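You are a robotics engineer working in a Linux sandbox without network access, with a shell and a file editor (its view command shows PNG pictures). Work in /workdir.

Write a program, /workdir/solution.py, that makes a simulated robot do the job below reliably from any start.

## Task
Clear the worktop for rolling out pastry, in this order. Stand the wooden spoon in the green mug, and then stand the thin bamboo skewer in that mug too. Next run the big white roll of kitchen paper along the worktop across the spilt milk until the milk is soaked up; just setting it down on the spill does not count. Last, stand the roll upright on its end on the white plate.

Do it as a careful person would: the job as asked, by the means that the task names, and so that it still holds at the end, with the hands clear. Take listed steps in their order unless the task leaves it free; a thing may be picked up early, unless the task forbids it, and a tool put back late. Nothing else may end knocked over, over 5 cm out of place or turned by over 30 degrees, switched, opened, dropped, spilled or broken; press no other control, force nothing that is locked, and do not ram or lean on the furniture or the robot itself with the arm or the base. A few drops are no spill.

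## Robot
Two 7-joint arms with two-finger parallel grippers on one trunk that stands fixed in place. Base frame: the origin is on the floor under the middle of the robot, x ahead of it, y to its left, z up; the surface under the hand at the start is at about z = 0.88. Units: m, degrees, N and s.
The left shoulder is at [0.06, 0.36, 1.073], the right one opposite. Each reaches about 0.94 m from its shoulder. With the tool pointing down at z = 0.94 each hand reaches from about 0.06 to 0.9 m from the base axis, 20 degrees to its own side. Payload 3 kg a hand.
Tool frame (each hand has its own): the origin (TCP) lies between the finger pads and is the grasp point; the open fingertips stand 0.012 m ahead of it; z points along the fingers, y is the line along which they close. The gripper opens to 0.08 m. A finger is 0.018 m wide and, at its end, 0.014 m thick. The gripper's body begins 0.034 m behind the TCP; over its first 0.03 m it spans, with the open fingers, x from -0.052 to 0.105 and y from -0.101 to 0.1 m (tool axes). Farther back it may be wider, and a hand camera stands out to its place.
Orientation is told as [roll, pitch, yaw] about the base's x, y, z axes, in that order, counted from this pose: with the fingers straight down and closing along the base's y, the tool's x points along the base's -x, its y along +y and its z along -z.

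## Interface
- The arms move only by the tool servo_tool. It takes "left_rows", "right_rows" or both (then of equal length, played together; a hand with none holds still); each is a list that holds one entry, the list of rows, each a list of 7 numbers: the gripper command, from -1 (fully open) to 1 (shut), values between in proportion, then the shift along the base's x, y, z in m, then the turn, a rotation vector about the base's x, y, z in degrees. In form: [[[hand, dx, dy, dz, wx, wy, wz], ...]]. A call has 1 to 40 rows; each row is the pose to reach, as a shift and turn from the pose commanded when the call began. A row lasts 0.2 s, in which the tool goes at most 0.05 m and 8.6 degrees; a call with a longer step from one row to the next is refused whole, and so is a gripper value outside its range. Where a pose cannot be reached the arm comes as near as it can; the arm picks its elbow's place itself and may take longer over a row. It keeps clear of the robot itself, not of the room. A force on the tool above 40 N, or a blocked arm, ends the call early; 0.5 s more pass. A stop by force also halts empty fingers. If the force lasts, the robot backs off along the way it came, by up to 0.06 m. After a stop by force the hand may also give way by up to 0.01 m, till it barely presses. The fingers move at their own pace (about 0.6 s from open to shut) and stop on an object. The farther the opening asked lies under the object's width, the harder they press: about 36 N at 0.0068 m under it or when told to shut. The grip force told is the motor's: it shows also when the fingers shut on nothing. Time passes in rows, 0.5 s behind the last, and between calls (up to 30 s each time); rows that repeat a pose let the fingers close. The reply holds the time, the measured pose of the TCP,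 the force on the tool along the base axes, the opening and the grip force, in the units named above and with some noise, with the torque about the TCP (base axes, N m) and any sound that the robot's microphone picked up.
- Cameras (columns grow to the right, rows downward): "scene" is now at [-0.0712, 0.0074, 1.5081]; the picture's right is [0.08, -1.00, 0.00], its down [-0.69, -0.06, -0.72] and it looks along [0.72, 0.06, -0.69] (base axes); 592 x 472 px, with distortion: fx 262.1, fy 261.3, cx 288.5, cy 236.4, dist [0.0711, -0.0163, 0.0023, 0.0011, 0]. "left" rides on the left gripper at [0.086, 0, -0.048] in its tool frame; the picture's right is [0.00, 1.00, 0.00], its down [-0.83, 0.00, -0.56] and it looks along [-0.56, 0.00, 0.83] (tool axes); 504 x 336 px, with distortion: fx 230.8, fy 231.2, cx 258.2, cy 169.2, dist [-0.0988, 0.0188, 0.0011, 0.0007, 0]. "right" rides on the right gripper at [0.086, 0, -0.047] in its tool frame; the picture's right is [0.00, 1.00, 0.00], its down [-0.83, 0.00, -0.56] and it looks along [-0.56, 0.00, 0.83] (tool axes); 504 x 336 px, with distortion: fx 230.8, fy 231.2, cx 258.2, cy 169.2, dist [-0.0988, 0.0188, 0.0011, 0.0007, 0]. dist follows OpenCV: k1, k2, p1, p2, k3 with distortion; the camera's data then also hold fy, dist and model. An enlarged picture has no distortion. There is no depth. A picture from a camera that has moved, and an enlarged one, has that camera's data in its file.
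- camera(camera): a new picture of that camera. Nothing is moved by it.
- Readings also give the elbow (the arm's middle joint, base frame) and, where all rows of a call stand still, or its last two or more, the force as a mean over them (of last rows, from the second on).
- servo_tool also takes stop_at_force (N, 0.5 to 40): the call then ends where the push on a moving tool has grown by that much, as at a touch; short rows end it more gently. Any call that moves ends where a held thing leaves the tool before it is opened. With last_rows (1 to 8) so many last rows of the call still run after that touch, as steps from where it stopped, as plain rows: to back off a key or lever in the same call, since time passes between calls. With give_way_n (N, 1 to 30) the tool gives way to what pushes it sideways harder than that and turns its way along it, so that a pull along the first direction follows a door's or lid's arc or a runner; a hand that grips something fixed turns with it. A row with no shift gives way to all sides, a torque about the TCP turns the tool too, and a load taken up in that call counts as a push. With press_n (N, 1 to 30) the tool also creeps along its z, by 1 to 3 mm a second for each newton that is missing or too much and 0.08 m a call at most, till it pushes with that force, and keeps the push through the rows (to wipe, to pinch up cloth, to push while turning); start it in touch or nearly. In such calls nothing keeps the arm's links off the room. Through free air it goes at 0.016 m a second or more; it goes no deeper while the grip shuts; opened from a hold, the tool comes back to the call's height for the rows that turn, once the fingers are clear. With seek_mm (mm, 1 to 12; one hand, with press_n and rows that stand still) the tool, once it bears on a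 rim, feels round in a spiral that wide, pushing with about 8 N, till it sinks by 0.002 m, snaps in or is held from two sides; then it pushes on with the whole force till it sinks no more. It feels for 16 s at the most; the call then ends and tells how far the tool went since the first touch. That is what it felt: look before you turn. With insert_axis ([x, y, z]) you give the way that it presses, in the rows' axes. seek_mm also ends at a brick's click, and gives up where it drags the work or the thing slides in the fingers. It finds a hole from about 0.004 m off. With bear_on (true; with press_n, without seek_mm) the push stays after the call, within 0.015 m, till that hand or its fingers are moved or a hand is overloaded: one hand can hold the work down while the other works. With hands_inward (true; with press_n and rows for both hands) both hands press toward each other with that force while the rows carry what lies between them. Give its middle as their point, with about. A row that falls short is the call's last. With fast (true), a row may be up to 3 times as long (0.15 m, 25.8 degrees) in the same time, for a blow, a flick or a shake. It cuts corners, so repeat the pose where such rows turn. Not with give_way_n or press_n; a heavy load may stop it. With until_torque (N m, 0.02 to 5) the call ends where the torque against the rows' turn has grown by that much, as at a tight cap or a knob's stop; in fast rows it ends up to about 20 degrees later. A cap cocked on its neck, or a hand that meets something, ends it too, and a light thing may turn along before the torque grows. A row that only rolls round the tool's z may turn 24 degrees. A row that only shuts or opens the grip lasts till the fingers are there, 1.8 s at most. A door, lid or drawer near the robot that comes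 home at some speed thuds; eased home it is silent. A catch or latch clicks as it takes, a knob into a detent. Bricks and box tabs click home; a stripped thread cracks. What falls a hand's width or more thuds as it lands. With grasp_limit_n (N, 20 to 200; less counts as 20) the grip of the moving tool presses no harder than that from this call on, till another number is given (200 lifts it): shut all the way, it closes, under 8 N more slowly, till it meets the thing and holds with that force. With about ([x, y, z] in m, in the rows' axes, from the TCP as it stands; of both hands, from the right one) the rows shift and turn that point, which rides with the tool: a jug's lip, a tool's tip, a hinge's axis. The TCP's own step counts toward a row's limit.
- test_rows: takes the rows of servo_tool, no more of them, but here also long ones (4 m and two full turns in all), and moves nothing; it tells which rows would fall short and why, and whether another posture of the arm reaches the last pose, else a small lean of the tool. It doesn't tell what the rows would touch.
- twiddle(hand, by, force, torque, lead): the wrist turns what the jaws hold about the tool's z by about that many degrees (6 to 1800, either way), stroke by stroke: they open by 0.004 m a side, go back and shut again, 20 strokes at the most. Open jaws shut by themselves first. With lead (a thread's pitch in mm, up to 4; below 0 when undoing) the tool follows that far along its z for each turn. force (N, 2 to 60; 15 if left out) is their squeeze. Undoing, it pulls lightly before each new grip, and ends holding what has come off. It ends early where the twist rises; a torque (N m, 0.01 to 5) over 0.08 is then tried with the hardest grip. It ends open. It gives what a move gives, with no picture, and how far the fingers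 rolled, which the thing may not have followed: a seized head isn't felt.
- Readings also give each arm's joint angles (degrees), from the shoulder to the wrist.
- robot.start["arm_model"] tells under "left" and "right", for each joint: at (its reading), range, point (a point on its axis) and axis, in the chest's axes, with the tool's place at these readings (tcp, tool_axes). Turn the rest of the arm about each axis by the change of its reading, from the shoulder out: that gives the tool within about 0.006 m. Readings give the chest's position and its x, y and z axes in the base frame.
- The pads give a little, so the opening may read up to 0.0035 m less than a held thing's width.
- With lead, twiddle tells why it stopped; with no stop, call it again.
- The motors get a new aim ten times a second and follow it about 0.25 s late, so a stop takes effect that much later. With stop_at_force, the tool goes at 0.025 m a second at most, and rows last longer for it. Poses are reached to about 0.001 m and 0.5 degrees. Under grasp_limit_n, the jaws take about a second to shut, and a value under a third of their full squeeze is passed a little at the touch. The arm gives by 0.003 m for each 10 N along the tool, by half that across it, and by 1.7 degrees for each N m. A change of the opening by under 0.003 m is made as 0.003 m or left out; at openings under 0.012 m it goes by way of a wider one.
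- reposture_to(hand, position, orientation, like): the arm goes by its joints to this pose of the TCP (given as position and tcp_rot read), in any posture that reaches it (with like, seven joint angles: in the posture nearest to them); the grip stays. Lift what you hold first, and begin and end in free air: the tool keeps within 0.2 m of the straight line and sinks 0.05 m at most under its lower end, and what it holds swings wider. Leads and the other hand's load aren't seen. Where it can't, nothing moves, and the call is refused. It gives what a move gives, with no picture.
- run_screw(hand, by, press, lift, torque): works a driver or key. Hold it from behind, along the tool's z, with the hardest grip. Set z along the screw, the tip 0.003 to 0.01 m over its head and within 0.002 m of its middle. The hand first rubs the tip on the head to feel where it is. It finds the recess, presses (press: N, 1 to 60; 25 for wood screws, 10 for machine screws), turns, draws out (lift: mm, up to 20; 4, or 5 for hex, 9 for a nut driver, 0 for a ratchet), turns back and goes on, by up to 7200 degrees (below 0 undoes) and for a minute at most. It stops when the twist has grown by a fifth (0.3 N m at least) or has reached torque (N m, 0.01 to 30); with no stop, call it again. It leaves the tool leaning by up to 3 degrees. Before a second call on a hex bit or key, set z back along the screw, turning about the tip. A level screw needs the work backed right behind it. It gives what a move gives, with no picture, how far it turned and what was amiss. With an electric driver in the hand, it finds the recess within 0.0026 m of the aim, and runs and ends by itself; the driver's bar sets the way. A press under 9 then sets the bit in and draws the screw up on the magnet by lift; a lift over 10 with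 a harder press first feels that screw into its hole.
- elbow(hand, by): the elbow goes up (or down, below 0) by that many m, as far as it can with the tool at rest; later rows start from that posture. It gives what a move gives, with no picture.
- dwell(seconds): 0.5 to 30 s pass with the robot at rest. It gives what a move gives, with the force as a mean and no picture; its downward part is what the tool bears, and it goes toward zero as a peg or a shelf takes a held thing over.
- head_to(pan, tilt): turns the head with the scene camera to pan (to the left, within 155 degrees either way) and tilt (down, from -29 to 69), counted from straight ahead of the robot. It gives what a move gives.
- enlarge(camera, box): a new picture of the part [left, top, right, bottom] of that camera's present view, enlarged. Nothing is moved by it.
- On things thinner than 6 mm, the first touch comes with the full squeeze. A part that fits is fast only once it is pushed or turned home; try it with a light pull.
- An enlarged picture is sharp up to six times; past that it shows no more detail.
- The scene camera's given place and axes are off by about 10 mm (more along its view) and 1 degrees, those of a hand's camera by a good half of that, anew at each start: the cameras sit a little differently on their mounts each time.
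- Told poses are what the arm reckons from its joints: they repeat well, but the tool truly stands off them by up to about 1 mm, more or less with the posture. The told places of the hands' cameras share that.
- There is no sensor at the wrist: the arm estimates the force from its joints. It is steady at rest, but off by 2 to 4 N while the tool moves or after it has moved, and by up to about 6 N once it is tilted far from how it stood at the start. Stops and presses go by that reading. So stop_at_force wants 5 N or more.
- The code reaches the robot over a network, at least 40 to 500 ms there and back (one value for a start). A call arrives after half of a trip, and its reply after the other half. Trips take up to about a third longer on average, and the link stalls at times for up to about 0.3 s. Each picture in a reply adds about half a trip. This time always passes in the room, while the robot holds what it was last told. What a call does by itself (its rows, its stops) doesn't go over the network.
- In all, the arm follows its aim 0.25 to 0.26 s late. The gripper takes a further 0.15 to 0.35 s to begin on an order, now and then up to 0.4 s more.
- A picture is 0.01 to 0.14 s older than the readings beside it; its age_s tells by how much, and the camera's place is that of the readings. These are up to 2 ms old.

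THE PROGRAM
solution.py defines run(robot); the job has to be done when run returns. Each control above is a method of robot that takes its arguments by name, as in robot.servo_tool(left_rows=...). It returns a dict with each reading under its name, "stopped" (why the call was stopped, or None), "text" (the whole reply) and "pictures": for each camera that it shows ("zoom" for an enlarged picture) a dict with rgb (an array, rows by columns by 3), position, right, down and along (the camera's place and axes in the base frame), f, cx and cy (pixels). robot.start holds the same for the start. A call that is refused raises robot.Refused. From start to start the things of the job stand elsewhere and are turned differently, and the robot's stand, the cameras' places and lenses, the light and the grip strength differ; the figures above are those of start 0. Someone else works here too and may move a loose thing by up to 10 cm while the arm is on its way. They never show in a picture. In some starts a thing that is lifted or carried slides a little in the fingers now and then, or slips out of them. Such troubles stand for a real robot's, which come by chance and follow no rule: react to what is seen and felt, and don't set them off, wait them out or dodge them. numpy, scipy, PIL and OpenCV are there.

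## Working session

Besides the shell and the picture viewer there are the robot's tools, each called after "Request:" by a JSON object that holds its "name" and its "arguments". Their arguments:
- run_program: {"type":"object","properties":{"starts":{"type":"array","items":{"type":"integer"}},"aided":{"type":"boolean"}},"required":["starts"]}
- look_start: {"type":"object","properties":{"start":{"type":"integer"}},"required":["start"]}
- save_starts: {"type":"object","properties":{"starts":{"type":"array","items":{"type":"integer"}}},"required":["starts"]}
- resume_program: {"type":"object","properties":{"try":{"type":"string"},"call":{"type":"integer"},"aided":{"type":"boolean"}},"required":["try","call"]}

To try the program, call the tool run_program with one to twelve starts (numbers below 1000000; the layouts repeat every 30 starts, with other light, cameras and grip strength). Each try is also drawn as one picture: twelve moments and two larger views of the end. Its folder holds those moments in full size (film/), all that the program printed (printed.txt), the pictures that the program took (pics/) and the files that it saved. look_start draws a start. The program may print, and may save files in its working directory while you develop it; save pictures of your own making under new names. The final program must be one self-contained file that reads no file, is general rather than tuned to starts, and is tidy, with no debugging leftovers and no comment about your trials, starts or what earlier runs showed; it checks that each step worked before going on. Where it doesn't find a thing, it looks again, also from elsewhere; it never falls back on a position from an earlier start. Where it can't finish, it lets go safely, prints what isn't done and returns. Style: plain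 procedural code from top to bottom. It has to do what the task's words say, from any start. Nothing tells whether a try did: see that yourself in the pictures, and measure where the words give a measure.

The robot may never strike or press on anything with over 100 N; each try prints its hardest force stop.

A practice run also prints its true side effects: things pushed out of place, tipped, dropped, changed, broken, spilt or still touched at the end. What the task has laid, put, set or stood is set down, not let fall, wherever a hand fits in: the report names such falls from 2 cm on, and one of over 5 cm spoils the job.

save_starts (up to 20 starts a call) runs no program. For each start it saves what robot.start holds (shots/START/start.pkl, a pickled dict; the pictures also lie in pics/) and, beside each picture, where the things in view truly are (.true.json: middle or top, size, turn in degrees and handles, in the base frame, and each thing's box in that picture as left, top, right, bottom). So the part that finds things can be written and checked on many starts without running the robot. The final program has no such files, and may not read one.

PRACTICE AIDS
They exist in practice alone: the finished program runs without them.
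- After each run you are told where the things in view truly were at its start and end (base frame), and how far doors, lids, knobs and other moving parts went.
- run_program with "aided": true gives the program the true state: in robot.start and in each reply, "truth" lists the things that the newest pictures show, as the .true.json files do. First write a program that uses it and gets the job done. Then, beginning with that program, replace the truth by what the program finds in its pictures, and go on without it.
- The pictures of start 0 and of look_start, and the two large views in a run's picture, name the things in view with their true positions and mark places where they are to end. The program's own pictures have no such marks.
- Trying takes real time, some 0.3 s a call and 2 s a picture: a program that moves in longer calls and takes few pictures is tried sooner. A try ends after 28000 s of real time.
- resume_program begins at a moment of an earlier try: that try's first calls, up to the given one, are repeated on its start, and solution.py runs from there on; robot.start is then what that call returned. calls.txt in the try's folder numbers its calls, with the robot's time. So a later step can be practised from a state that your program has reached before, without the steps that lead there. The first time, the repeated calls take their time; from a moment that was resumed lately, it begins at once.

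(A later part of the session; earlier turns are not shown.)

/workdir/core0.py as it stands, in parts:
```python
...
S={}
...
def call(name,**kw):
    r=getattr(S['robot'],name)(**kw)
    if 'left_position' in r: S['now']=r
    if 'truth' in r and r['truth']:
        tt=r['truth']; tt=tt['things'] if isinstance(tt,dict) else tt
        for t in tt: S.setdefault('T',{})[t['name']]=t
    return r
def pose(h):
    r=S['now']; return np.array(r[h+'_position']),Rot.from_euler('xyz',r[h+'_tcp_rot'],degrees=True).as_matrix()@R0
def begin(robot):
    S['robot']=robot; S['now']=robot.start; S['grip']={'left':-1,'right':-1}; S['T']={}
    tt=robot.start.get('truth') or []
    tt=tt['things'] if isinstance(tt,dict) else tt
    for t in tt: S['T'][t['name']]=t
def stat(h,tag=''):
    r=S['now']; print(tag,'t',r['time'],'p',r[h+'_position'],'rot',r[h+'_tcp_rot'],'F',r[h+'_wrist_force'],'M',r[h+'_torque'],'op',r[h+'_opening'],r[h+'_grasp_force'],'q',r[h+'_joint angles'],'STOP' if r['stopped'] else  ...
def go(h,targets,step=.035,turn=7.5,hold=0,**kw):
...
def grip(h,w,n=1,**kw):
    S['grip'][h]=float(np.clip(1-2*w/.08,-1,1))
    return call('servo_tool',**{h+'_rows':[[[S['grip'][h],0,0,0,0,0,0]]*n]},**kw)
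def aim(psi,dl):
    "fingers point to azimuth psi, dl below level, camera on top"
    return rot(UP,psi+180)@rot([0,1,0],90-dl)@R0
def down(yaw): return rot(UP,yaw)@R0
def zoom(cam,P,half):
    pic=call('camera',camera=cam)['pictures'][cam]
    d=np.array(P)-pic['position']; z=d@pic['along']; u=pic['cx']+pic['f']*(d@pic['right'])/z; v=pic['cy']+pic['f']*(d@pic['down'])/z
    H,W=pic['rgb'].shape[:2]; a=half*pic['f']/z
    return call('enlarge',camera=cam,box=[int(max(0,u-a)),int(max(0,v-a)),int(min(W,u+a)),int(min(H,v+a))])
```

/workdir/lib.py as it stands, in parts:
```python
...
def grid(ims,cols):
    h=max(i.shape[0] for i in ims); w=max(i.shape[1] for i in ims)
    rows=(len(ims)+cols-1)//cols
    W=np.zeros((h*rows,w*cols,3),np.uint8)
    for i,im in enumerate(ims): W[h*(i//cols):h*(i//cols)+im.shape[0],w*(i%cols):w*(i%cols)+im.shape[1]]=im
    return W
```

```bash
cd /workdir; ls runs/003_start0 runs/003_start0/pics; cut -c1-400 runs/003_start0/printed.txt | head -90; cat runs/003_start0/calls.txt | cut -c1-150
```

```text
runs/003_start0:
calls.txt
film
film.png
pics
printed.txt
solution.py

runs/003_start0/pics:
000_left.json
000_left.png
000_right.json
000_right.png
000_scene.json
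000_scene.png
002_left.json
002_left.png
003_zoom.json
003_zoom.png
006_left.json
006_left.png
009_left.json
009_left.png
014_left.json
014_left.png
015_scene.json
015_scene.png
016_zoom.json
016_zoom.png
018_left.json
018_left.png
019_scene.json
019_scene.png
020_zoom.json
020_zoom.png
022_left.json
022_left.png
023_scene.json
023_scene.png
024_zoom.json
024_zoom.png
025_right.json
025_right.png
027_left.json
027_left.png
028_right.json
028_right.png
029_scene.json
029_scene.png
030_zoom.json
030_zoom.png
[{'name': 'wooden spoon', 'centre': [0.739, 0.461, 0.888], 'size': [0.299, 0.048, 0.016], 'yaw': 98.0, 'tilt': 0, 'foot_top_z': [0.88, 0.896], 'handles': [[0.747, 0.402, 0.886]]}, {'name': 'mug', 'centre': [0.835, 0.082, 0.927], 'size': [0.116, 0.078, 0.095], 'yaw': 179.0, 'tilt': 0, 'foot_top_z': [0.88, 0.975], 'handles': [[0.782, 0.083, 0.935]]}, {'name': 'bamboo skewer', 'centre': [0.604, 0.513
mug [0.8535 0.0817 0.927 ]
time: 2.0
left_position: [0.6599, 0.4203, 1.1604]
left_tcp_rot: [-0.1, 0.2, 0.0]
left_wrist_force: [-1.4, 0.3, -1.5]
left_torque: [-0.13, -0.18, 0.11]
left_opening: 0.08
left_grasp_force: 0.1
left_joint angles: [-1.2, 7.6, -4.9, 95.7, 0.7, 76.9, -6.3]
left_elbow: [0.1831, 0.3701, 1.375]
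right_position: [0.5907, -0.0915, 1.2548]
right_tcp_rot: [0.0, 0.0, 0.0]
right_wrist_force: [-0.2, -0.4, -0.2]
right_torque: [0.1, -0.12, -0.11]
right_opening: 0.08
right_grasp_force: 0.0
right_joint angles: [22.7, 7.7, 4.5, 81.8, -0.6, 90.5, 27.3]
right_elbow: [0.171, -0.3059, 1.3751]
left joints allow a turn about the tool's z of: [200.0, -120.0]
chest position: [-0.0002, -0.0, 1.073]
chest axes: [[1.0, 0.0, 0.0002], [0.0, 1.0, 0.0001], [-0.0002, -0.0001, 1.0]]
head pan, tilt: [4.6, 43.9] []
taken
1.89 times; it has an f, cx and cy of its own {'position': array([0.5741, 0.4198, 1.2072]), 'right': array([-0.0006,  1.    ,  0.0004]), 'down': array([0.8272, 0.0002, 0.5618]), 'along': array([ 0.5619,  0.0006, -0.8272]), 'f': 435.6, 'cx': 265.3, 'cy': 168.6, 'age_s': 0.048, 'rgb': (332, 504, 3)}
above t 6.0 p [0.7492, 0.386, 0.9999] rot [0.3, -0.1, 98.1] F [-0.8, 0.0, -1.2] M [-0.03, -0.17, 0.09] op 0.08 0.0 q [8.1, 29.3, -12.6, 88.6, 6.8, 63.2, 92.0]  
low t 8.8 p [0.75, 0.3869, 0.9052] rot [-0.2, 0.0, 97.9] F [-1.2, 0.2, -0.1] M [-0.09, -0.18, 0.05] op 0.0449 0.0 q [7.6, 35.7, -11.7, 93.0, 8.6, 52.0, 90.7]  
touch t 11.2 p [0.7496, 0.387, 0.8918] rot [-0.1, -0.1, 97.8] F [0.0, 0.5, 0.3] M [-0.02, -0.04, 0.13] op 0.0449 0.0 q [7.5, 36.8, -11.6, 93.2, 8.8, 50.9, 90.5] STOP stopped in row 7 (left hand): the force on the tool changed by as much as was asked; the commanded pose now lies on the row's line, as far along as the tool got
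back t 12.0 p [0.7495, 0.3869, 0.8932] rot [-0.1, -0.1, 98.3] F [0.6, 0.1, -0.8] M [0.06, -0.1, 0.14] op 0.0449 0.0 q [7.7, 36.7, -11.7, 93.2, 8.9, 50.9, 91.0]  
shut t 13.3 p [0.7495, 0.3869, 0.8932] rot [-0.1, -0.1, 98.3] F [0.6, 0.0, -0.7] M [0.07, -0.1, 0.12] op 0.0113 36.3 q [7.7, 36.7, -11.7, 93.2, 8.8, 50.9, 91.0]  
lift t 15.9 p [0.7493, 0.3867, 0.9997] rot [0.2, 0.1, 97.9] F [-0.1, 1.6, -2.6] M [-0.19, -0.21, 0.21] op 0.0113 35.4 q [8.2, 29.2, -12.9, 88.8, 7.1, 63.0, 91.6]  
upright t 20.7 p [0.7002, 0.4007, 1.2007] rot [69.6, 89.8, -170.1] F [-0.3, 2.3, -0.8] M [0.18, -0.1, -0.12] op 0.0113 36.1 q [-18.4, 9.3, -2.9, 111.4, 94.9, 82.4, 59.3]  
over t 25.4 p [0.8531, 0.0809, 1.2194] rot [166.6, 89.8, -73.6] F [-0.3, 2.6, -0.9] M [0.1, -0.23, -0.04] op 0.0113 35.9 q [5.6, 34.2, 10.5, 73.4, 101.0, 46.7, 66.0]  
{'wooden spoon': {'name': 'wooden spoon', 'centre': [0.859, 0.072, 1.145], 'size': [0.299, 0.048, 0.016], 'yaw': -60.0, 'tilt': 94, 'foot_top_z': [0.996, 1.295], 'handles': [[0.857, 0.074, 1.205]]}, 'mug': {'name': 'mug', 'centre': [0.835, 0.082, 0.927], 'size': [0.116, 0.078, 0.095], 'yaw': 179.0, 'tilt': 0, 'foot_top_z': [0.88, 0.975], 'handles': [[0.782, 0.083, 0.935]]}, 'bamboo skewer': {'name
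1 2.0 s servo_tool
2 2.2 s camera
3 2.4 s enlarge
4 6.0 s servo_tool
5 6.2 s camera
6 7.5 s servo_tool
7 8.8 s servo_tool
8 9.0 s camera
9 11.2 s servo_tool
10 12.0 s servo_tool
11 13.3 s servo_tool
12 13.4 s camera
13 13.7 s camera
14 13.9 s enlarge
15 15.9 s servo_tool
16 16.1 s camera
17 16.3 s camera
18 16.6 s enlarge
19 20.7 s servo_tool
20 20.9 s camera
21 21.1 s camera
22 21.4 s enlarge
23 21.6 s camera
24 25.4 s servo_tool
25 25.5 s camera
26 25.8 s camera
27 26.1 s camera
28 26.3 s enlarge
```

View /workdir/runs/003_start0/film.png

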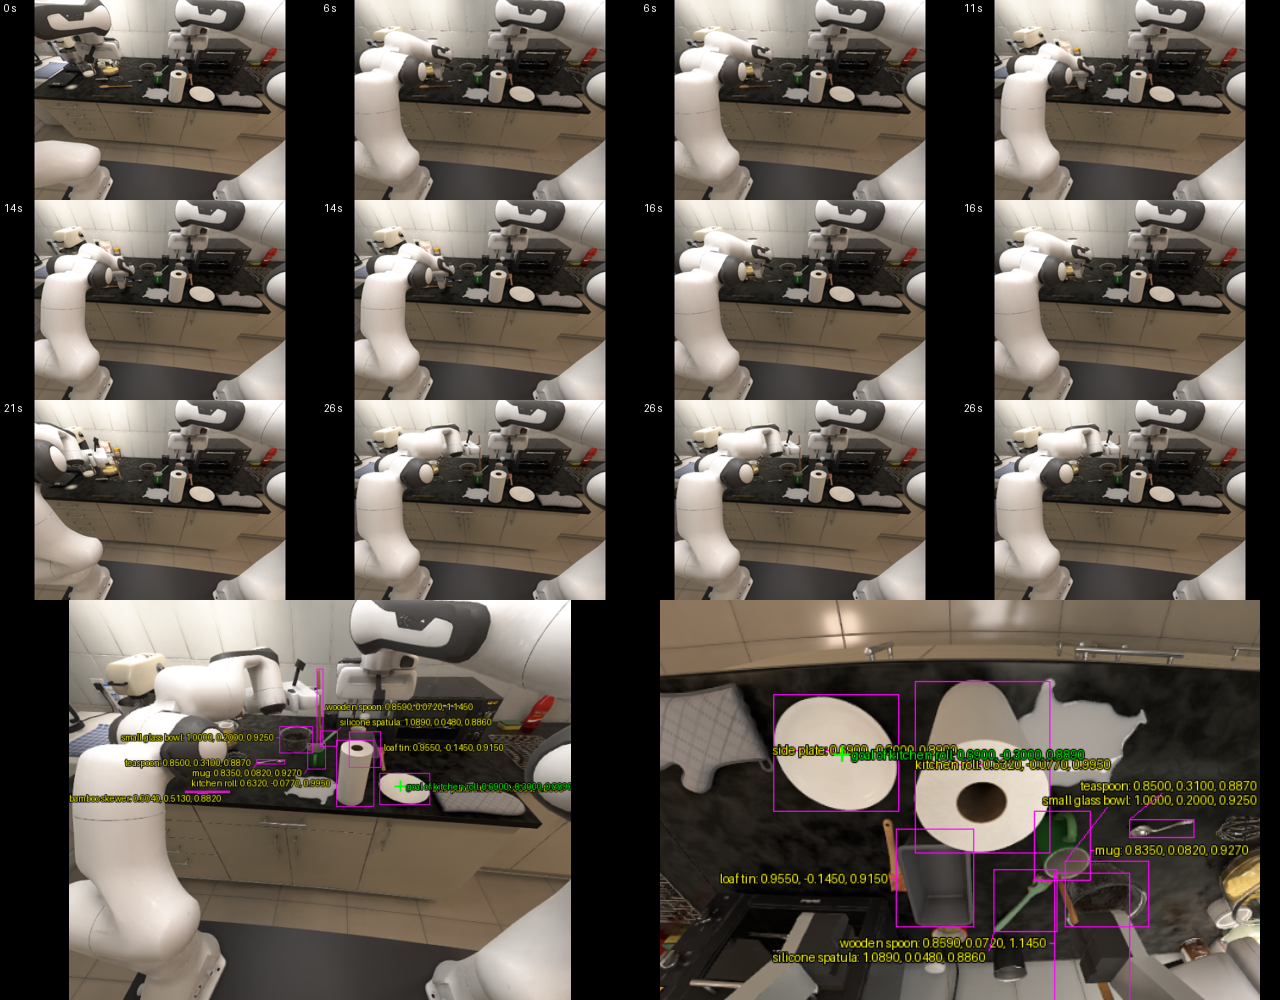

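```bash
cd /workdir; cat > mont.py <<'E'
import sys,glob,cv2,numpy as np
from lib import grid
d=sys.argv[1]; cols=int(sys.argv[2]); ims=[]
for n in sys.argv[3:]:
    for f in sorted(glob.glob(f'{d}/pics/{n}*.png')):
        im=cv2.imread(f); cv2.putText(im,f.split('/')[-1][:-4],(3,14),0,.5,(0,255,255),1); ims.append(im)
cv2.imwrite('/tmp/m.png',grid(ims,cols))
E
python3 mont.py runs/003_start0 3 002 003 006 009 014 018 016 024 030 022 027 028
```

```text
(no output)
```

View /tmp/m.png

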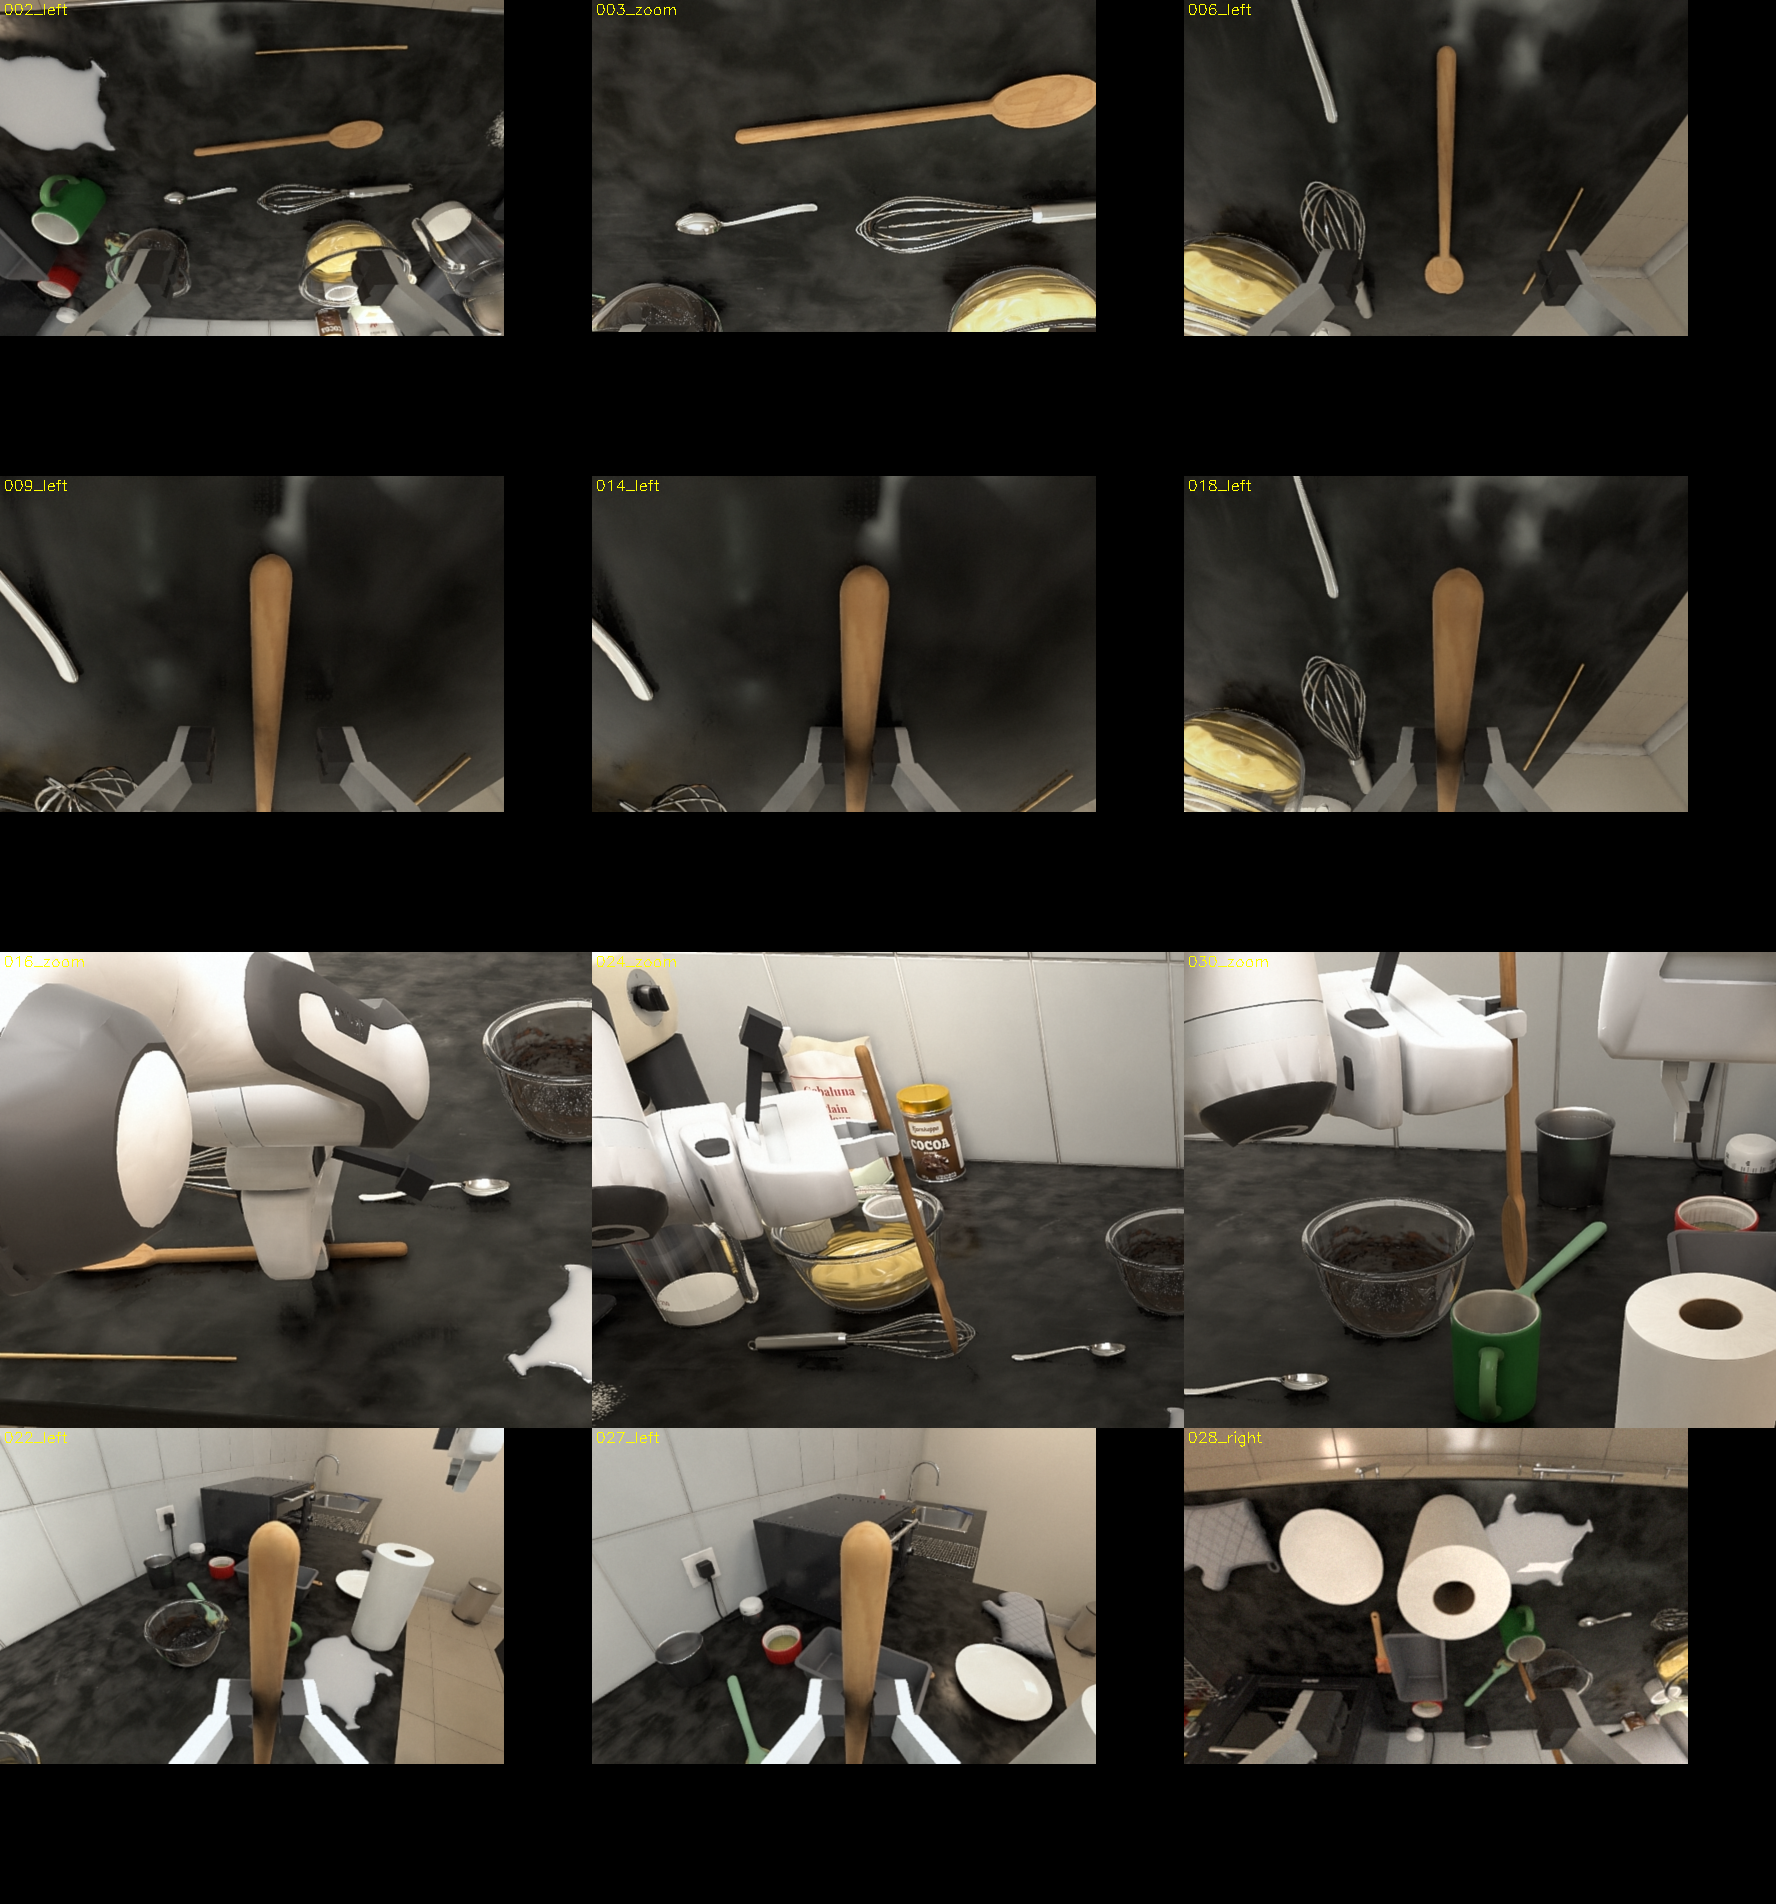

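```bash
cd /workdir; cat > e2.py <<'E'
def tell(*names):
    for n in names:
        t=S['T'][n]; print('  ',n,t['centre'],t['yaw'],t['tilt'],t['foot_top_z'],t.get('handles'))
def run(robot):
    begin(robot); S['grip']['left']=1
    call('dwell',seconds=.5); call('camera',camera='scene')
    T=S['T']; sp=T['wooden spoon']; M=np.array([.8535,.0817,0])
    C=np.array(sp['centre']); d=C-sp['handles'][0]; 
    p,R=pose('left'); dt=np.array([-np.cos(np.radians(4)),0,np.sin(np.radians(4))]); tip=R.T@(C-p)+.1495*dt; print('tip',tip)
    def at(P,Q): return (np.array(P)-Q@tip,Q)
    e=np.array([np.cos(np.radians(-60)),np.sin(np.radians(-60)),0])
    go('left',[at(M+[0,0,.99],aim(-60,4))]); 
    go('left',[at(M+[0,0,.94],aim(-60,4)),at(M-e*.008+[0,0,.905],aim(-60,19))],step=.01,turn=3); stat('left','in')
    zoom('scene',M+[0,0,1.03],.15); tell('wooden spoon','mug')
    go('left',[at(M-e*.008+[0,0,.875],aim(-60,19))],step=.003,stop_at_force=5); stat('left','touch')
    p,R=pose('left'); print('tip at',p+R@tip)
    zoom('scene',M+[0,0,1.03],.15); tell('wooden spoon','mug'); call('camera',camera='left')
    go('left',[(p+[0,0,.001],R)])
    grip('left',.04); stat('left','open'); call('camera',camera='left')
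    go('left',[(p-R[:,2]*.1,R)],step=.02)
    call('camera',camera='left');zoom('scene',M+[0,0,1.03],.15); tell('wooden spoon','mug')
    call('dwell',seconds=5); call('camera',camera='left'); tell('wooden spoon','mug')
    # skewer
    sk=T['bamboo skewer']; a=np.radians(sk['yaw']); u=np.array([np.cos(a),np.sin(a),0]); C=np.array(sk['centre'])
    G=C+u*.065; R=down(sk['yaw']+180)
    go('left',[([.7,.35,1.15],aim(-60,20)),([G[0],G[1],1.0],R)]); stat('left','above'); call('camera',camera='left')
    go('left',[([G[0],G[1],.905],R)]); 
    go('left',[([G[0],G[1],.885],R)],step=.003,stop_at_force=6); stat('left','touch')
    p,_=pose('left'); go('left',[([p[0],p[1],p[2]+.0005],R)]); stat('left','back')
    grip('left',0); stat('left','shut'); call('camera',camera='left')
    go('left',[([G[0],G[1],1.0],R)],step=.02); stat('left','lift'); call('camera',camera='left'); tell('bamboo skewer')
    go('left',[([.7,.35,1.18],aim(-60,0))],step=.025,turn=6); stat('left','upright'); call('camera',camera='left')
    zoom('scene',[.7,.35,1.12],.15); tell('bamboo skewer')
    tip=np.array([-.165,0,.011])
    go('left',[at(M-e*.02+[0,0,.995],aim(-60,0))]); call('camera',camera='left'); zoom('scene',M+[0,0,1.03],.15); tell('bamboo skewer')
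    go('left',[at(M-e*.02+[0,0,.91],aim(-60,0))],step=.01)
    go('left',[at(M-e*.02+[0,0,.88],aim(-60,0))],step=.003,stop_at_force=5); stat('left','touch')
    p,R=pose('left'); print('tip at',p+R@tip)
    zoom('scene',M+[0,0,1.03],.15); tell('wooden spoon','bamboo skewer','mug'); call('camera',camera='left')
    go('left',[(p+[0,0,.001],R)])
    grip('left',.03); stat('left','open')
    go('left',[(p-R[:,2]*.1+[0,0,.02],R)],step=.02)
    call('camera',camera='left');zoom('scene',M+[0,0,1.03],.15); tell('wooden spoon','bamboo skewer','mug')
    go('left',[([.6,.45,1.2],aim(-60,20))])
    call('camera',camera='left');zoom('scene',M+[0,0,1.03],.15); tell('wooden spoon','bamboo skewer','mug')
E
cat core0.py e2.py > solution.py
```

```text
(no output)
```

Request:
{"name": "resume_program", "arguments": {"try": "runs/003_start0", "call": 28, "aided": true}}

```text
start 0: the program ran to its end; ended at 80 s after 51 calls; force stops 0; side effects: none; picture: runs/004_start0/film.png
truly, at the start (base frame, m): wooden spoon middle [0.739, 0.461, 0.888], turned 98.0 degrees; mug middle [0.835, 0.082, 0.927], turned 179.0 degrees; bamboo skewer middle [0.604, 0.513, 0.882], turned -86.0 degrees; kitchen roll middle [0.632, -0.077, 0.995], turned -128.0 degrees; side plate middle [0.69, -0.3, 0.89], turned -90.0 degrees
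truly, at the end (base frame, m): wooden spoon middle [0.879, 0.037, 1.012], turned 118.0 degrees; mug middle [0.835, 0.082, 0.927], turned 179.0 degrees; bamboo skewer middle [0.836, 0.055, 0.973], turned -99.0 degrees; kitchen roll middle [0.632, -0.077, 0.995], turned -128.0 degrees; side plate middle [0.69, -0.3, 0.89], turned -90.0 degrees; whisk middle [0.835, 0.56, 0.907], turned -87.0 degrees; teaspoon middle [0.85, 0.31, 0.887], turned -82.0 degrees
truly, parts that move: baking cupboard drawer slides from 0 (shut) to 475 (open) mm: 0 at the start, 0 to 0 on the way, 0 at the end
8 p [0.6088, 0.4479, 1.0006] rot [-0.1, 0.0, 94.2] F [-0.5, 0.2, -0.2] M [-0.02, -0.16, 0.19] op 0.0402 0.1 q [-2.1, 5.9, -7.1, 122.2, 1.0, 51.9, 84.4]  
touch t 54.4 p [0.6088, 0.4488, 0.892] rot [0.0, 0.0, 93.7] F [-0.5, 0.6, 0.1] M [0.03, -0.17, 0.13] op 0.0402 0.1 q [-2.4, 16.5, -6.7, 126.0, 3.2, 37.6, 82.4] STOP stopped in row 7 (left hand): the force on the tool changed by as much as was asked; the commanded pose now lies on the row's line, as far along as the tool got
back t 55.2 p [0.6089, 0.4487, 0.8921] rot [-0.1, 0.0, 93.7] F [-0.6, 0.5, 0.0] M [0.03, -0.18, 0.15] op 0.0402 0.1 q [-2.4, 16.5, -6.7, 126.1, 3.2, 37.5, 82.3]  
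shut t 56.5 p [0.608, 0.4485, 0.892] rot [-0.1, 0.0, 94.2] F [-0.7, 0.1, 0.2] M [-0.06, -0.17, 0.08] op 0.0023 35.6 q [-2.4, 16.3, -6.8, 126.3, 3.2, 37.5, 82.8]  
lift t 58.6 p [0.6087, 0.448, 0.9997] rot [0.4, 0.0, 93.7] F [-0.3, 0.4, -1.4] M [-0.04, -0.16, 0.08] op 0.0023 35.4 q [-1.7, 6.1, -7.5, 121.9, 1.0, 52.4, 83.9]  
   bamboo skewer [0.605, 0.513, 0.99] -86.0 1 [0.988, 0.992] None
upright t 62.9 p [0.7006, 0.3502, 1.1807] rot [32.7, 89.9, 152.7] F [-0.8, 3.0, -0.2] M [0.11, -0.22, -0.09] op 0.0023 36.5 q [-11.6, 8.2, -4.3, 115.4, 98.3, 78.5, 55.8]  
   bamboo skewer [0.705, 0.342, 1.116] -33.0 90 [1.016, 1.216] None
   bamboo skewer [0.842, 0.099, 1.096] -34.0 90 [0.996, 1.196] None
touch t 70.7 p [0.8386, 0.1087, 1.0572] rot [116.1, 89.8, -123.9] F [-0.8, 2.6, 0.1] M [0.17, -0.21, -0.03] op 0.0 26.0 q [3.6, 39.6, 8.2, 85.0, 111.8, 55.3, 47.1] STOP stopped in row 6 (left hand): the held thing left the tool; the commanded pose is now the measured one
tip at [0.8438 0.0987 0.8922]
   wooden spoon [0.879, 0.037, 1.012] 118.0 57 [0.881, 1.143] [[0.894, 0.008, 1.061]]
   bamboo skewer [0.836, 0.055, 0.973] -99.0 120 [0.891, 1.055] None
   mug [0.835, 0.082, 0.927] 179.0 0 [0.88, 0.975] [[0.782, 0.083, 0.935]]
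open t 73.6 p [0.8385, 0.1088, 1.0581] rot [124.4, 89.8, -115.6] F [-0.2, 2.5, 0.5] M [0.31, -0.14, -0.08] op 0.03 0.0 q [3.6, 39.5, 8.2, 84.9, 111.8, 55.3, 47.2]  
   wooden spoon [0.879, 0.037, 1.012] 118.0 57 [0.881, 1.143] [[0.894, 0.008, 1.061]]
   bamboo skewer [0.836, 0.055, 0.973] -99.0 120 [0.891, 1.055] None
   mug [0.835, 0.082, 0.927] 179.0 0 [0.88, 0.975] [[0.782, 0.083, 0.935]]
   wooden spoon [0.879, 0.037, 1.012] 118.0 57 [0.881, 1.143] [[0.894, 0.008, 1.061]]
   bamboo skewer [0.836, 0.055, 0.973] -99.0 120 [0.891, 1.055] None
   mug [0.835, 0.082, 0.927] 179.0 0 [0.88, 0.975] [[0.782, 0.083, 0.935]]
```

```bash
cd /workdir; head -22 runs/004_start0/printed.txt | cut -c1-330; ls runs/004_start0/pics | grep png | tr '\n' ' '; cat > mont.py <<'E'
import sys,glob,cv2,numpy as np
from lib import grid
d=sys.argv[1]; cols=int(sys.argv[2]); W=int(sys.argv[3]); ims=[]
for n in sys.argv[4:]:
    for f in sorted(glob.glob(f'{d}/pics/{n}*.png') or glob.glob(f'{d}/{n}*.png')):
        im=cv2.imread(f); s=min(W/im.shape[1],W*.8/im.shape[0]); im=cv2.resize(im,None,fx=s,fy=s,interpolation=cv2.INTER_AREA); cv2.putText(im,f.split('/')[-1][:-4],(3,14),0,.5,(0,255,255),1); ims.append(im)
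cv2.imwrite('/tmp/m.png',grid(ims,cols))
E
python3 mont.py runs/004_start0 4 420 '*zoom' '*left'
```

```text
tip [-0.2237 -0.0008  0.021 ]
in t 31.8 p [0.8756, 0.0424, 1.1243] rot [-0.4, 71.0, 119.8] F [-1.1, 3.2, -1.5] M [-0.01, -0.14, 0.01] op 0.0113 36.3 q [15.1, 44.7, 3.1, 63.3, 79.5, 39.5, 84.3]  
   wooden spoon [0.869, 0.055, 1.05] 120.0 74 [0.904, 1.196] [[0.877, 0.04, 1.107]]
   mug [0.835, 0.082, 0.927] 179.0 0 [0.88, 0.975] [[0.782, 0.083, 0.935]]
touch t 34.8 p [0.8749, 0.0423, 1.1041] rot [-0.3, 71.1, 119.4] F [-1.5, 1.8, -0.8] M [0.04, -0.24, 0.15] op 0.0113 35.6 q [14.5, 45.7, 4.1, 64.0, 80.7, 39.5, 81.7] STOP stopped in row 9 (left hand): the force on the tool changed by as much as was asked; the commanded pose now lies on the row's line, as far along as the tool got
tip at [0.8499 0.0886 0.8857]
   wooden spoon [0.868, 0.055, 1.03] 119.0 74 [0.884, 1.177] [[0.877, 0.04, 1.087]]
   mug [0.835, 0.082, 0.927] 179.0 0 [0.88, 0.975] [[0.782, 0.083, 0.935]]
open t 37.7 p [0.8751, 0.0419, 1.1052] rot [-0.2, 71.1, 119.5] F [-1.7, 1.4, -0.6] M [0.06, -0.22, 0.13] op 0.0402 0.2 q [14.5, 45.7, 4.0, 64.0, 80.6, 39.5, 81.9]  
   wooden spoon [0.879, 0.037, 1.012] 118.0 57 [0.881, 1.142] [[0.894, 0.008, 1.061]]
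   mug [0.835, 0.082, 0.927] 179.0 0 [0.88, 0.975] [[0.782, 0.083, 0.935]]
   wooden spoon [0.879, 0.037, 1.012] 118.0 57 [0.881, 1.142] [[0.894, 0.008, 1.061]]
   mug [0.835, 0.082, 0.927] 179.0 0 [0.88, 0.975] [[0.782, 0.083, 0.935]]
above t 50.8 p [0.6088, 0.4479, 1.0006] rot [-0.1, 0.0, 94.2] F [-0.5, 0.2, -0.2] M [-0.02, -0.16, 0.19] op 0.0402 0.1 q [-2.1, 5.9, -7.1, 122.2, 1.0, 51.9, 84.4]  
touch t 54.4 p [0.6088, 0.4488, 0.892] rot [0.0, 0.0, 93.7] F [-0.5, 0.6, 0.1] M [0.03, -0.17, 0.13] op 0.0402 0.1 q [-2.4, 16.5, -6.7, 126.0, 3.2, 37.6, 82.4] STOP stopped in row 7 (left hand): the force on the tool changed by as much as was asked; the commanded pose now lies on the row's line, as far along as the tool got
back t 55.2 p [0.6089, 0.4487, 0.8921] rot [-0.1, 0.0, 93.7] F [-0.6, 0.5, 0.0] M [0.03, -0.18, 0.15] op 0.0402 0.1 q [-2.4, 16.5, -6.7, 126.1, 3.2, 37.5, 82.3]  
shut t 56.5 p [0.608, 0.4485, 0.892] rot [-0.1, 0.0, 94.2] F [-0.7, 0.1, 0.2] M [-0.06, -0.17, 0.08] op 0.0023 35.6 q [-2.4, 16.3, -6.8, 126.3, 3.2, 37.5, 82.8]  
lift t 58.6 p [0.6087, 0.448, 0.9997] rot [0.4, 0.0, 93.7] F [-0.3, 0.4, -1.4] M [-0.04, -0.16, 0.08] op 0.0023 35.4 q [-1.7, 6.1, -7.5, 121.9, 1.0, 52.4, 83.9]  
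   bamboo skewer [0.605, 0.513, 0.99] -86.0 1 [0.988, 0.992] None
upright t 62.9 p [0.7006, 0.3502, 1.1807] rot [32.7, 89.9, 152.7] F [-0.8, 3.0, -0.2] M [0.11, -0.22, -0.09] op 0.0023 36.5 q [-11.6, 8.2, -4.3, 115.4, 98.3, 78.5, 55.8]  
   bamboo skewer [0.705, 0.342, 1.116] -33.0 90 [1.016, 1.216] None
   bamboo skewer [0.842, 0.099, 1.096] -34.0 90 [0.996, 1.196] None
033_zoom.png 036_scene.png 039_scene.png 040_zoom.png 042_scene.png 043_zoom.png 044_left.png 047_left.png 049_left.png 050_scene.png 051_zoom.png 054_left.png 056_left.png 062_left.png 065_left.png 067_left.png 068_scene.png 069_zoom.png 071_left.png 072_scene.png 073_zoom.png 076_scene.png 077_zoom.png 078_left.png 082_left.png 083_scene.png 084_zoom.png 086_left.png 087_scene.png 088_zoom.png 
```

View /tmp/m.png

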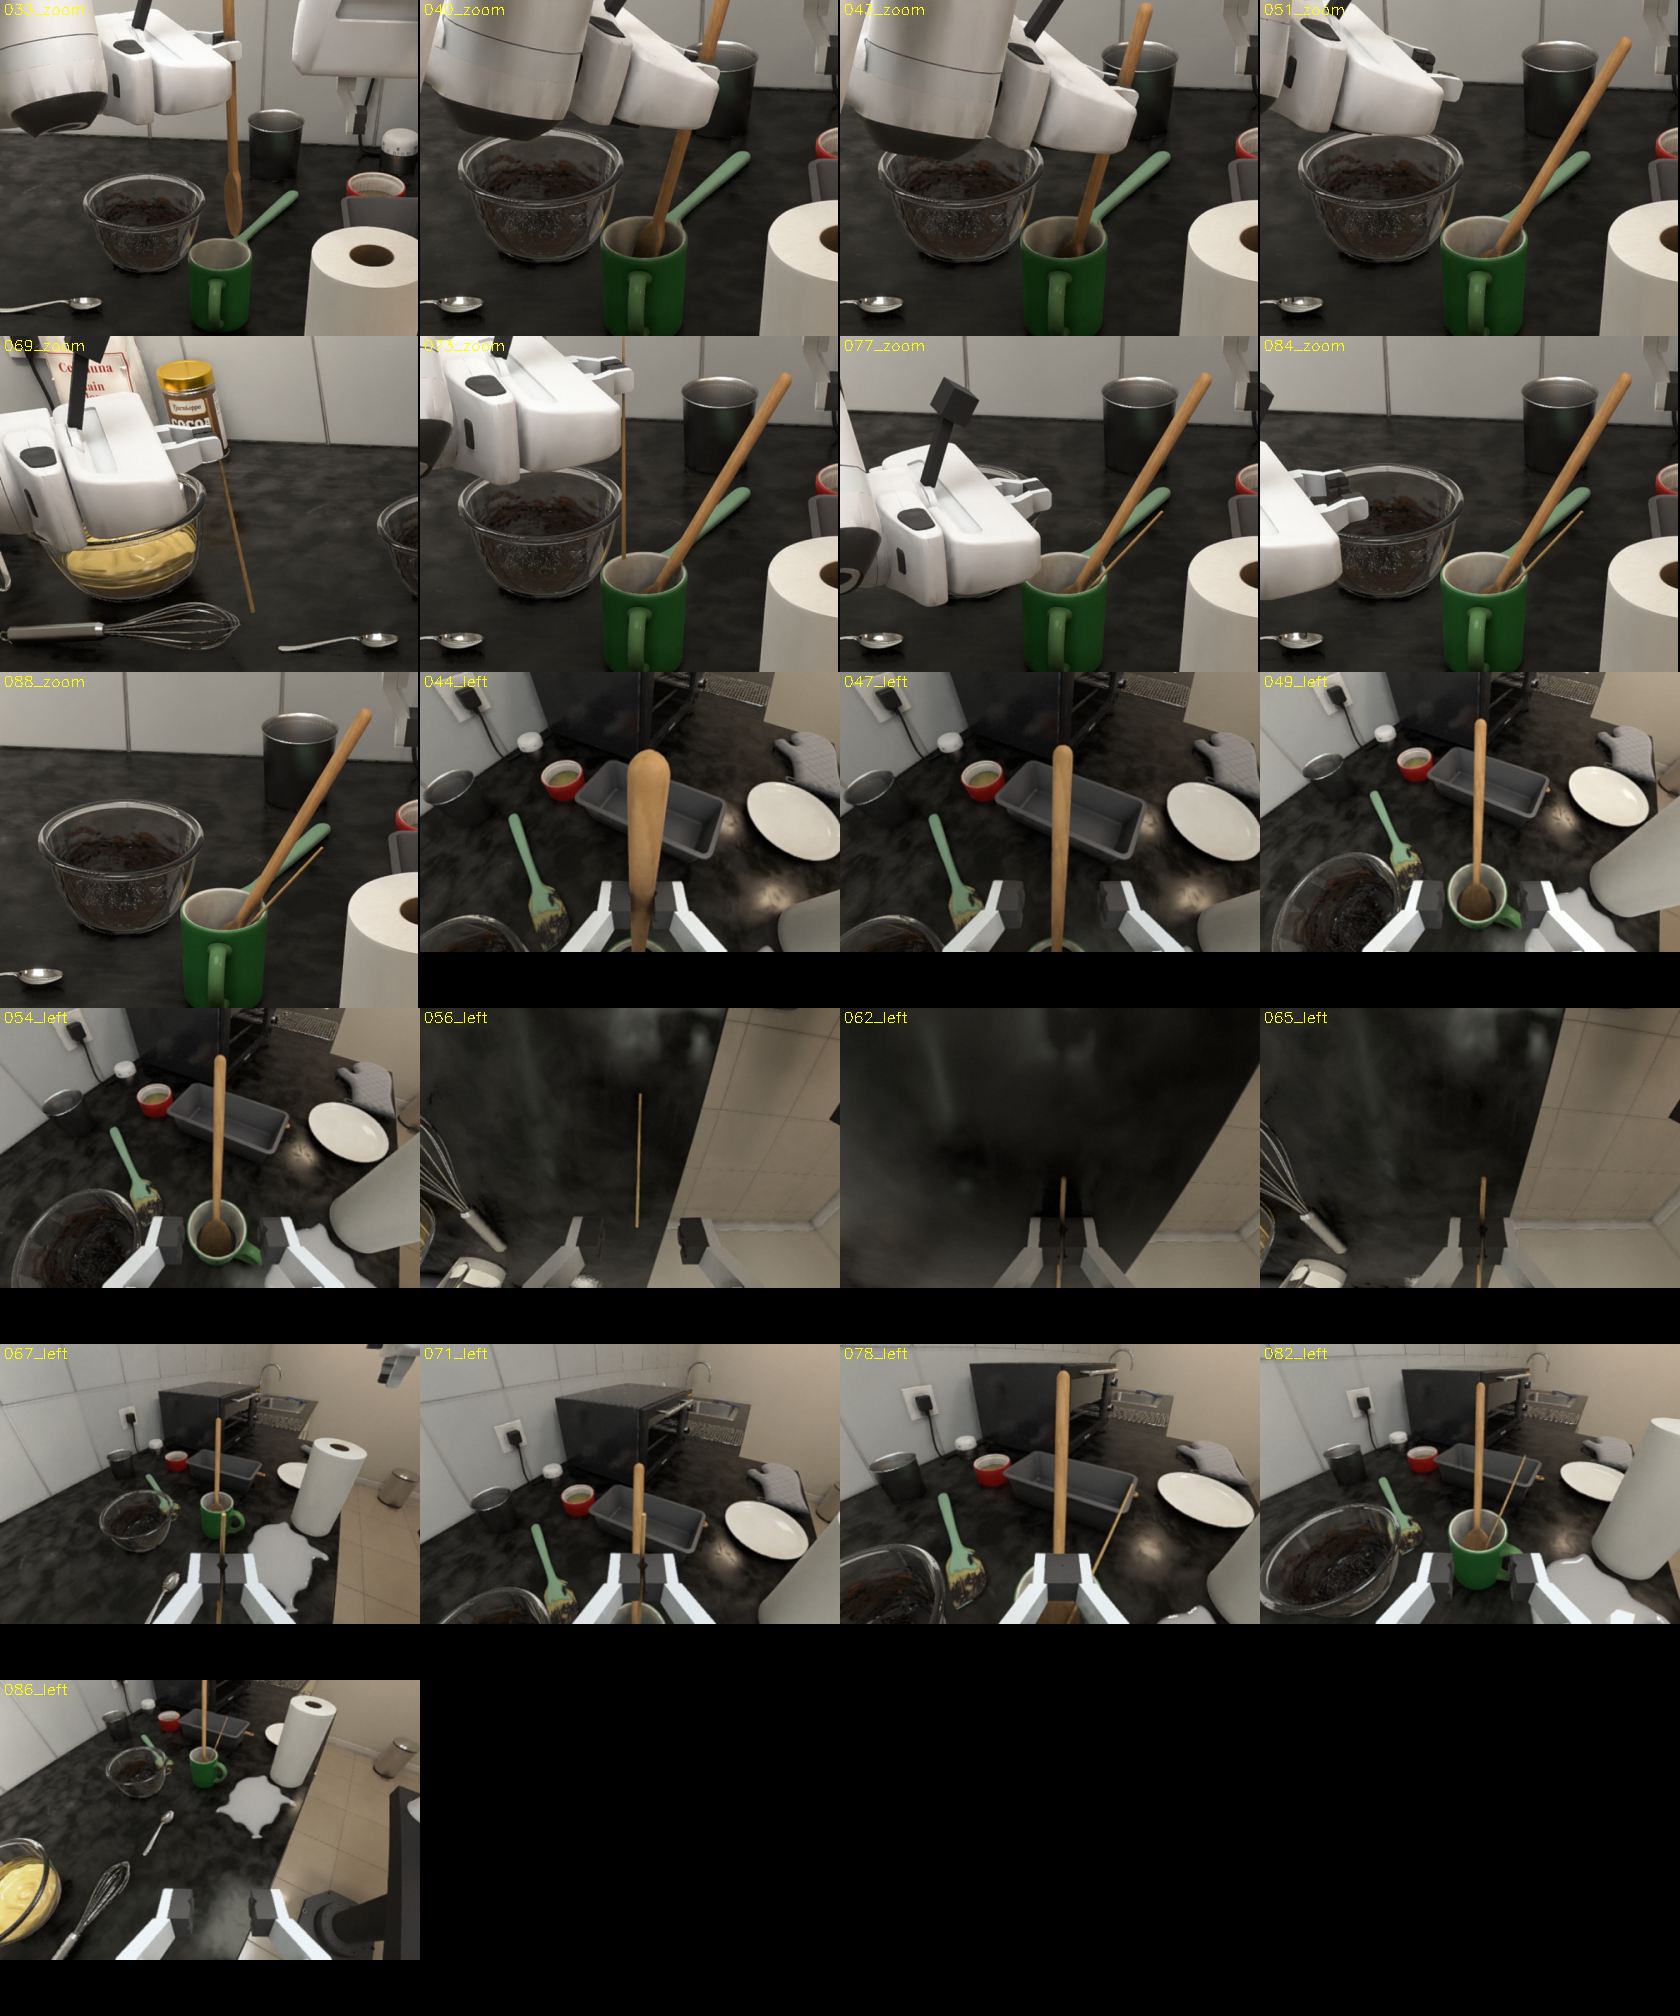

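```bash
cd /workdir; tail -1 runs/004_start0/calls.txt; cat > e3.py <<'E'
def tell(*names):
    for n in names:
        t=S['T'][n]; print('  ',n,t['centre'],t['yaw'],t['tilt'],t['foot_top_z'],t.get('handles'))
def run(robot):
    begin(robot); S['grip']['left']=0
    go('left',[([.45,.55,1.25],down(0))]); stat('left')
    call('camera',camera='scene'); C=np.array(S['T']['kitchen roll']['centre']); C[2]=0
    yaw=-50; R=down(yaw); n=R[:,1]  # y axis points away from the shoulder
    G=C-n*.0375
    grip('right',.052)
    go('right',[(G+[0,0,1.2],R)]); stat('right','above'); call('camera',camera='right')
    go('right',[(G+[0,0,1.135],R)]); call('camera',camera='right')
    go('right',[(G+[0,0,1.087],R)],step=.005,stop_at_force=8); stat('right','in'); call('camera',camera='right'); tell('kitchen roll')
    grip('right',0); stat('right','shut'); call('camera',camera='right'); tell('kitchen roll')
    zoom('scene',C+[0,.08,1.0],.2)
    go('right',[(G+[0,0,1.1],R)],step=.005); call('dwell',seconds=.5); stat('right','lift'); call('camera',camera='right'); tell('kitchen roll')
    go('right',[(G+[0,0,1.08],R)],step=.002,stop_at_force=5); stat('right','touch'); call('camera',camera='right'); tell('kitchen roll')
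    p,_=pose('right'); z=p[2]
    go('right',[(G+[0,0,1.087],R)])
    for k in range(1,5):
        go('right',[(G+[0,.05*k,1.087],R)],step=.012); stat('right','wipe'); zoom('scene',C+[0,.1,.98],.2); tell('kitchen roll')
    call('camera',camera='right')
    go('right',[(G+[0,0,1.087],R)],step=.012); stat('right','back'); zoom('scene',C+[0,.1,.98],.2); tell('kitchen roll')
E
cat core0.py e3.py > solution.py
```

```text
79 79.5 s enlarge
```

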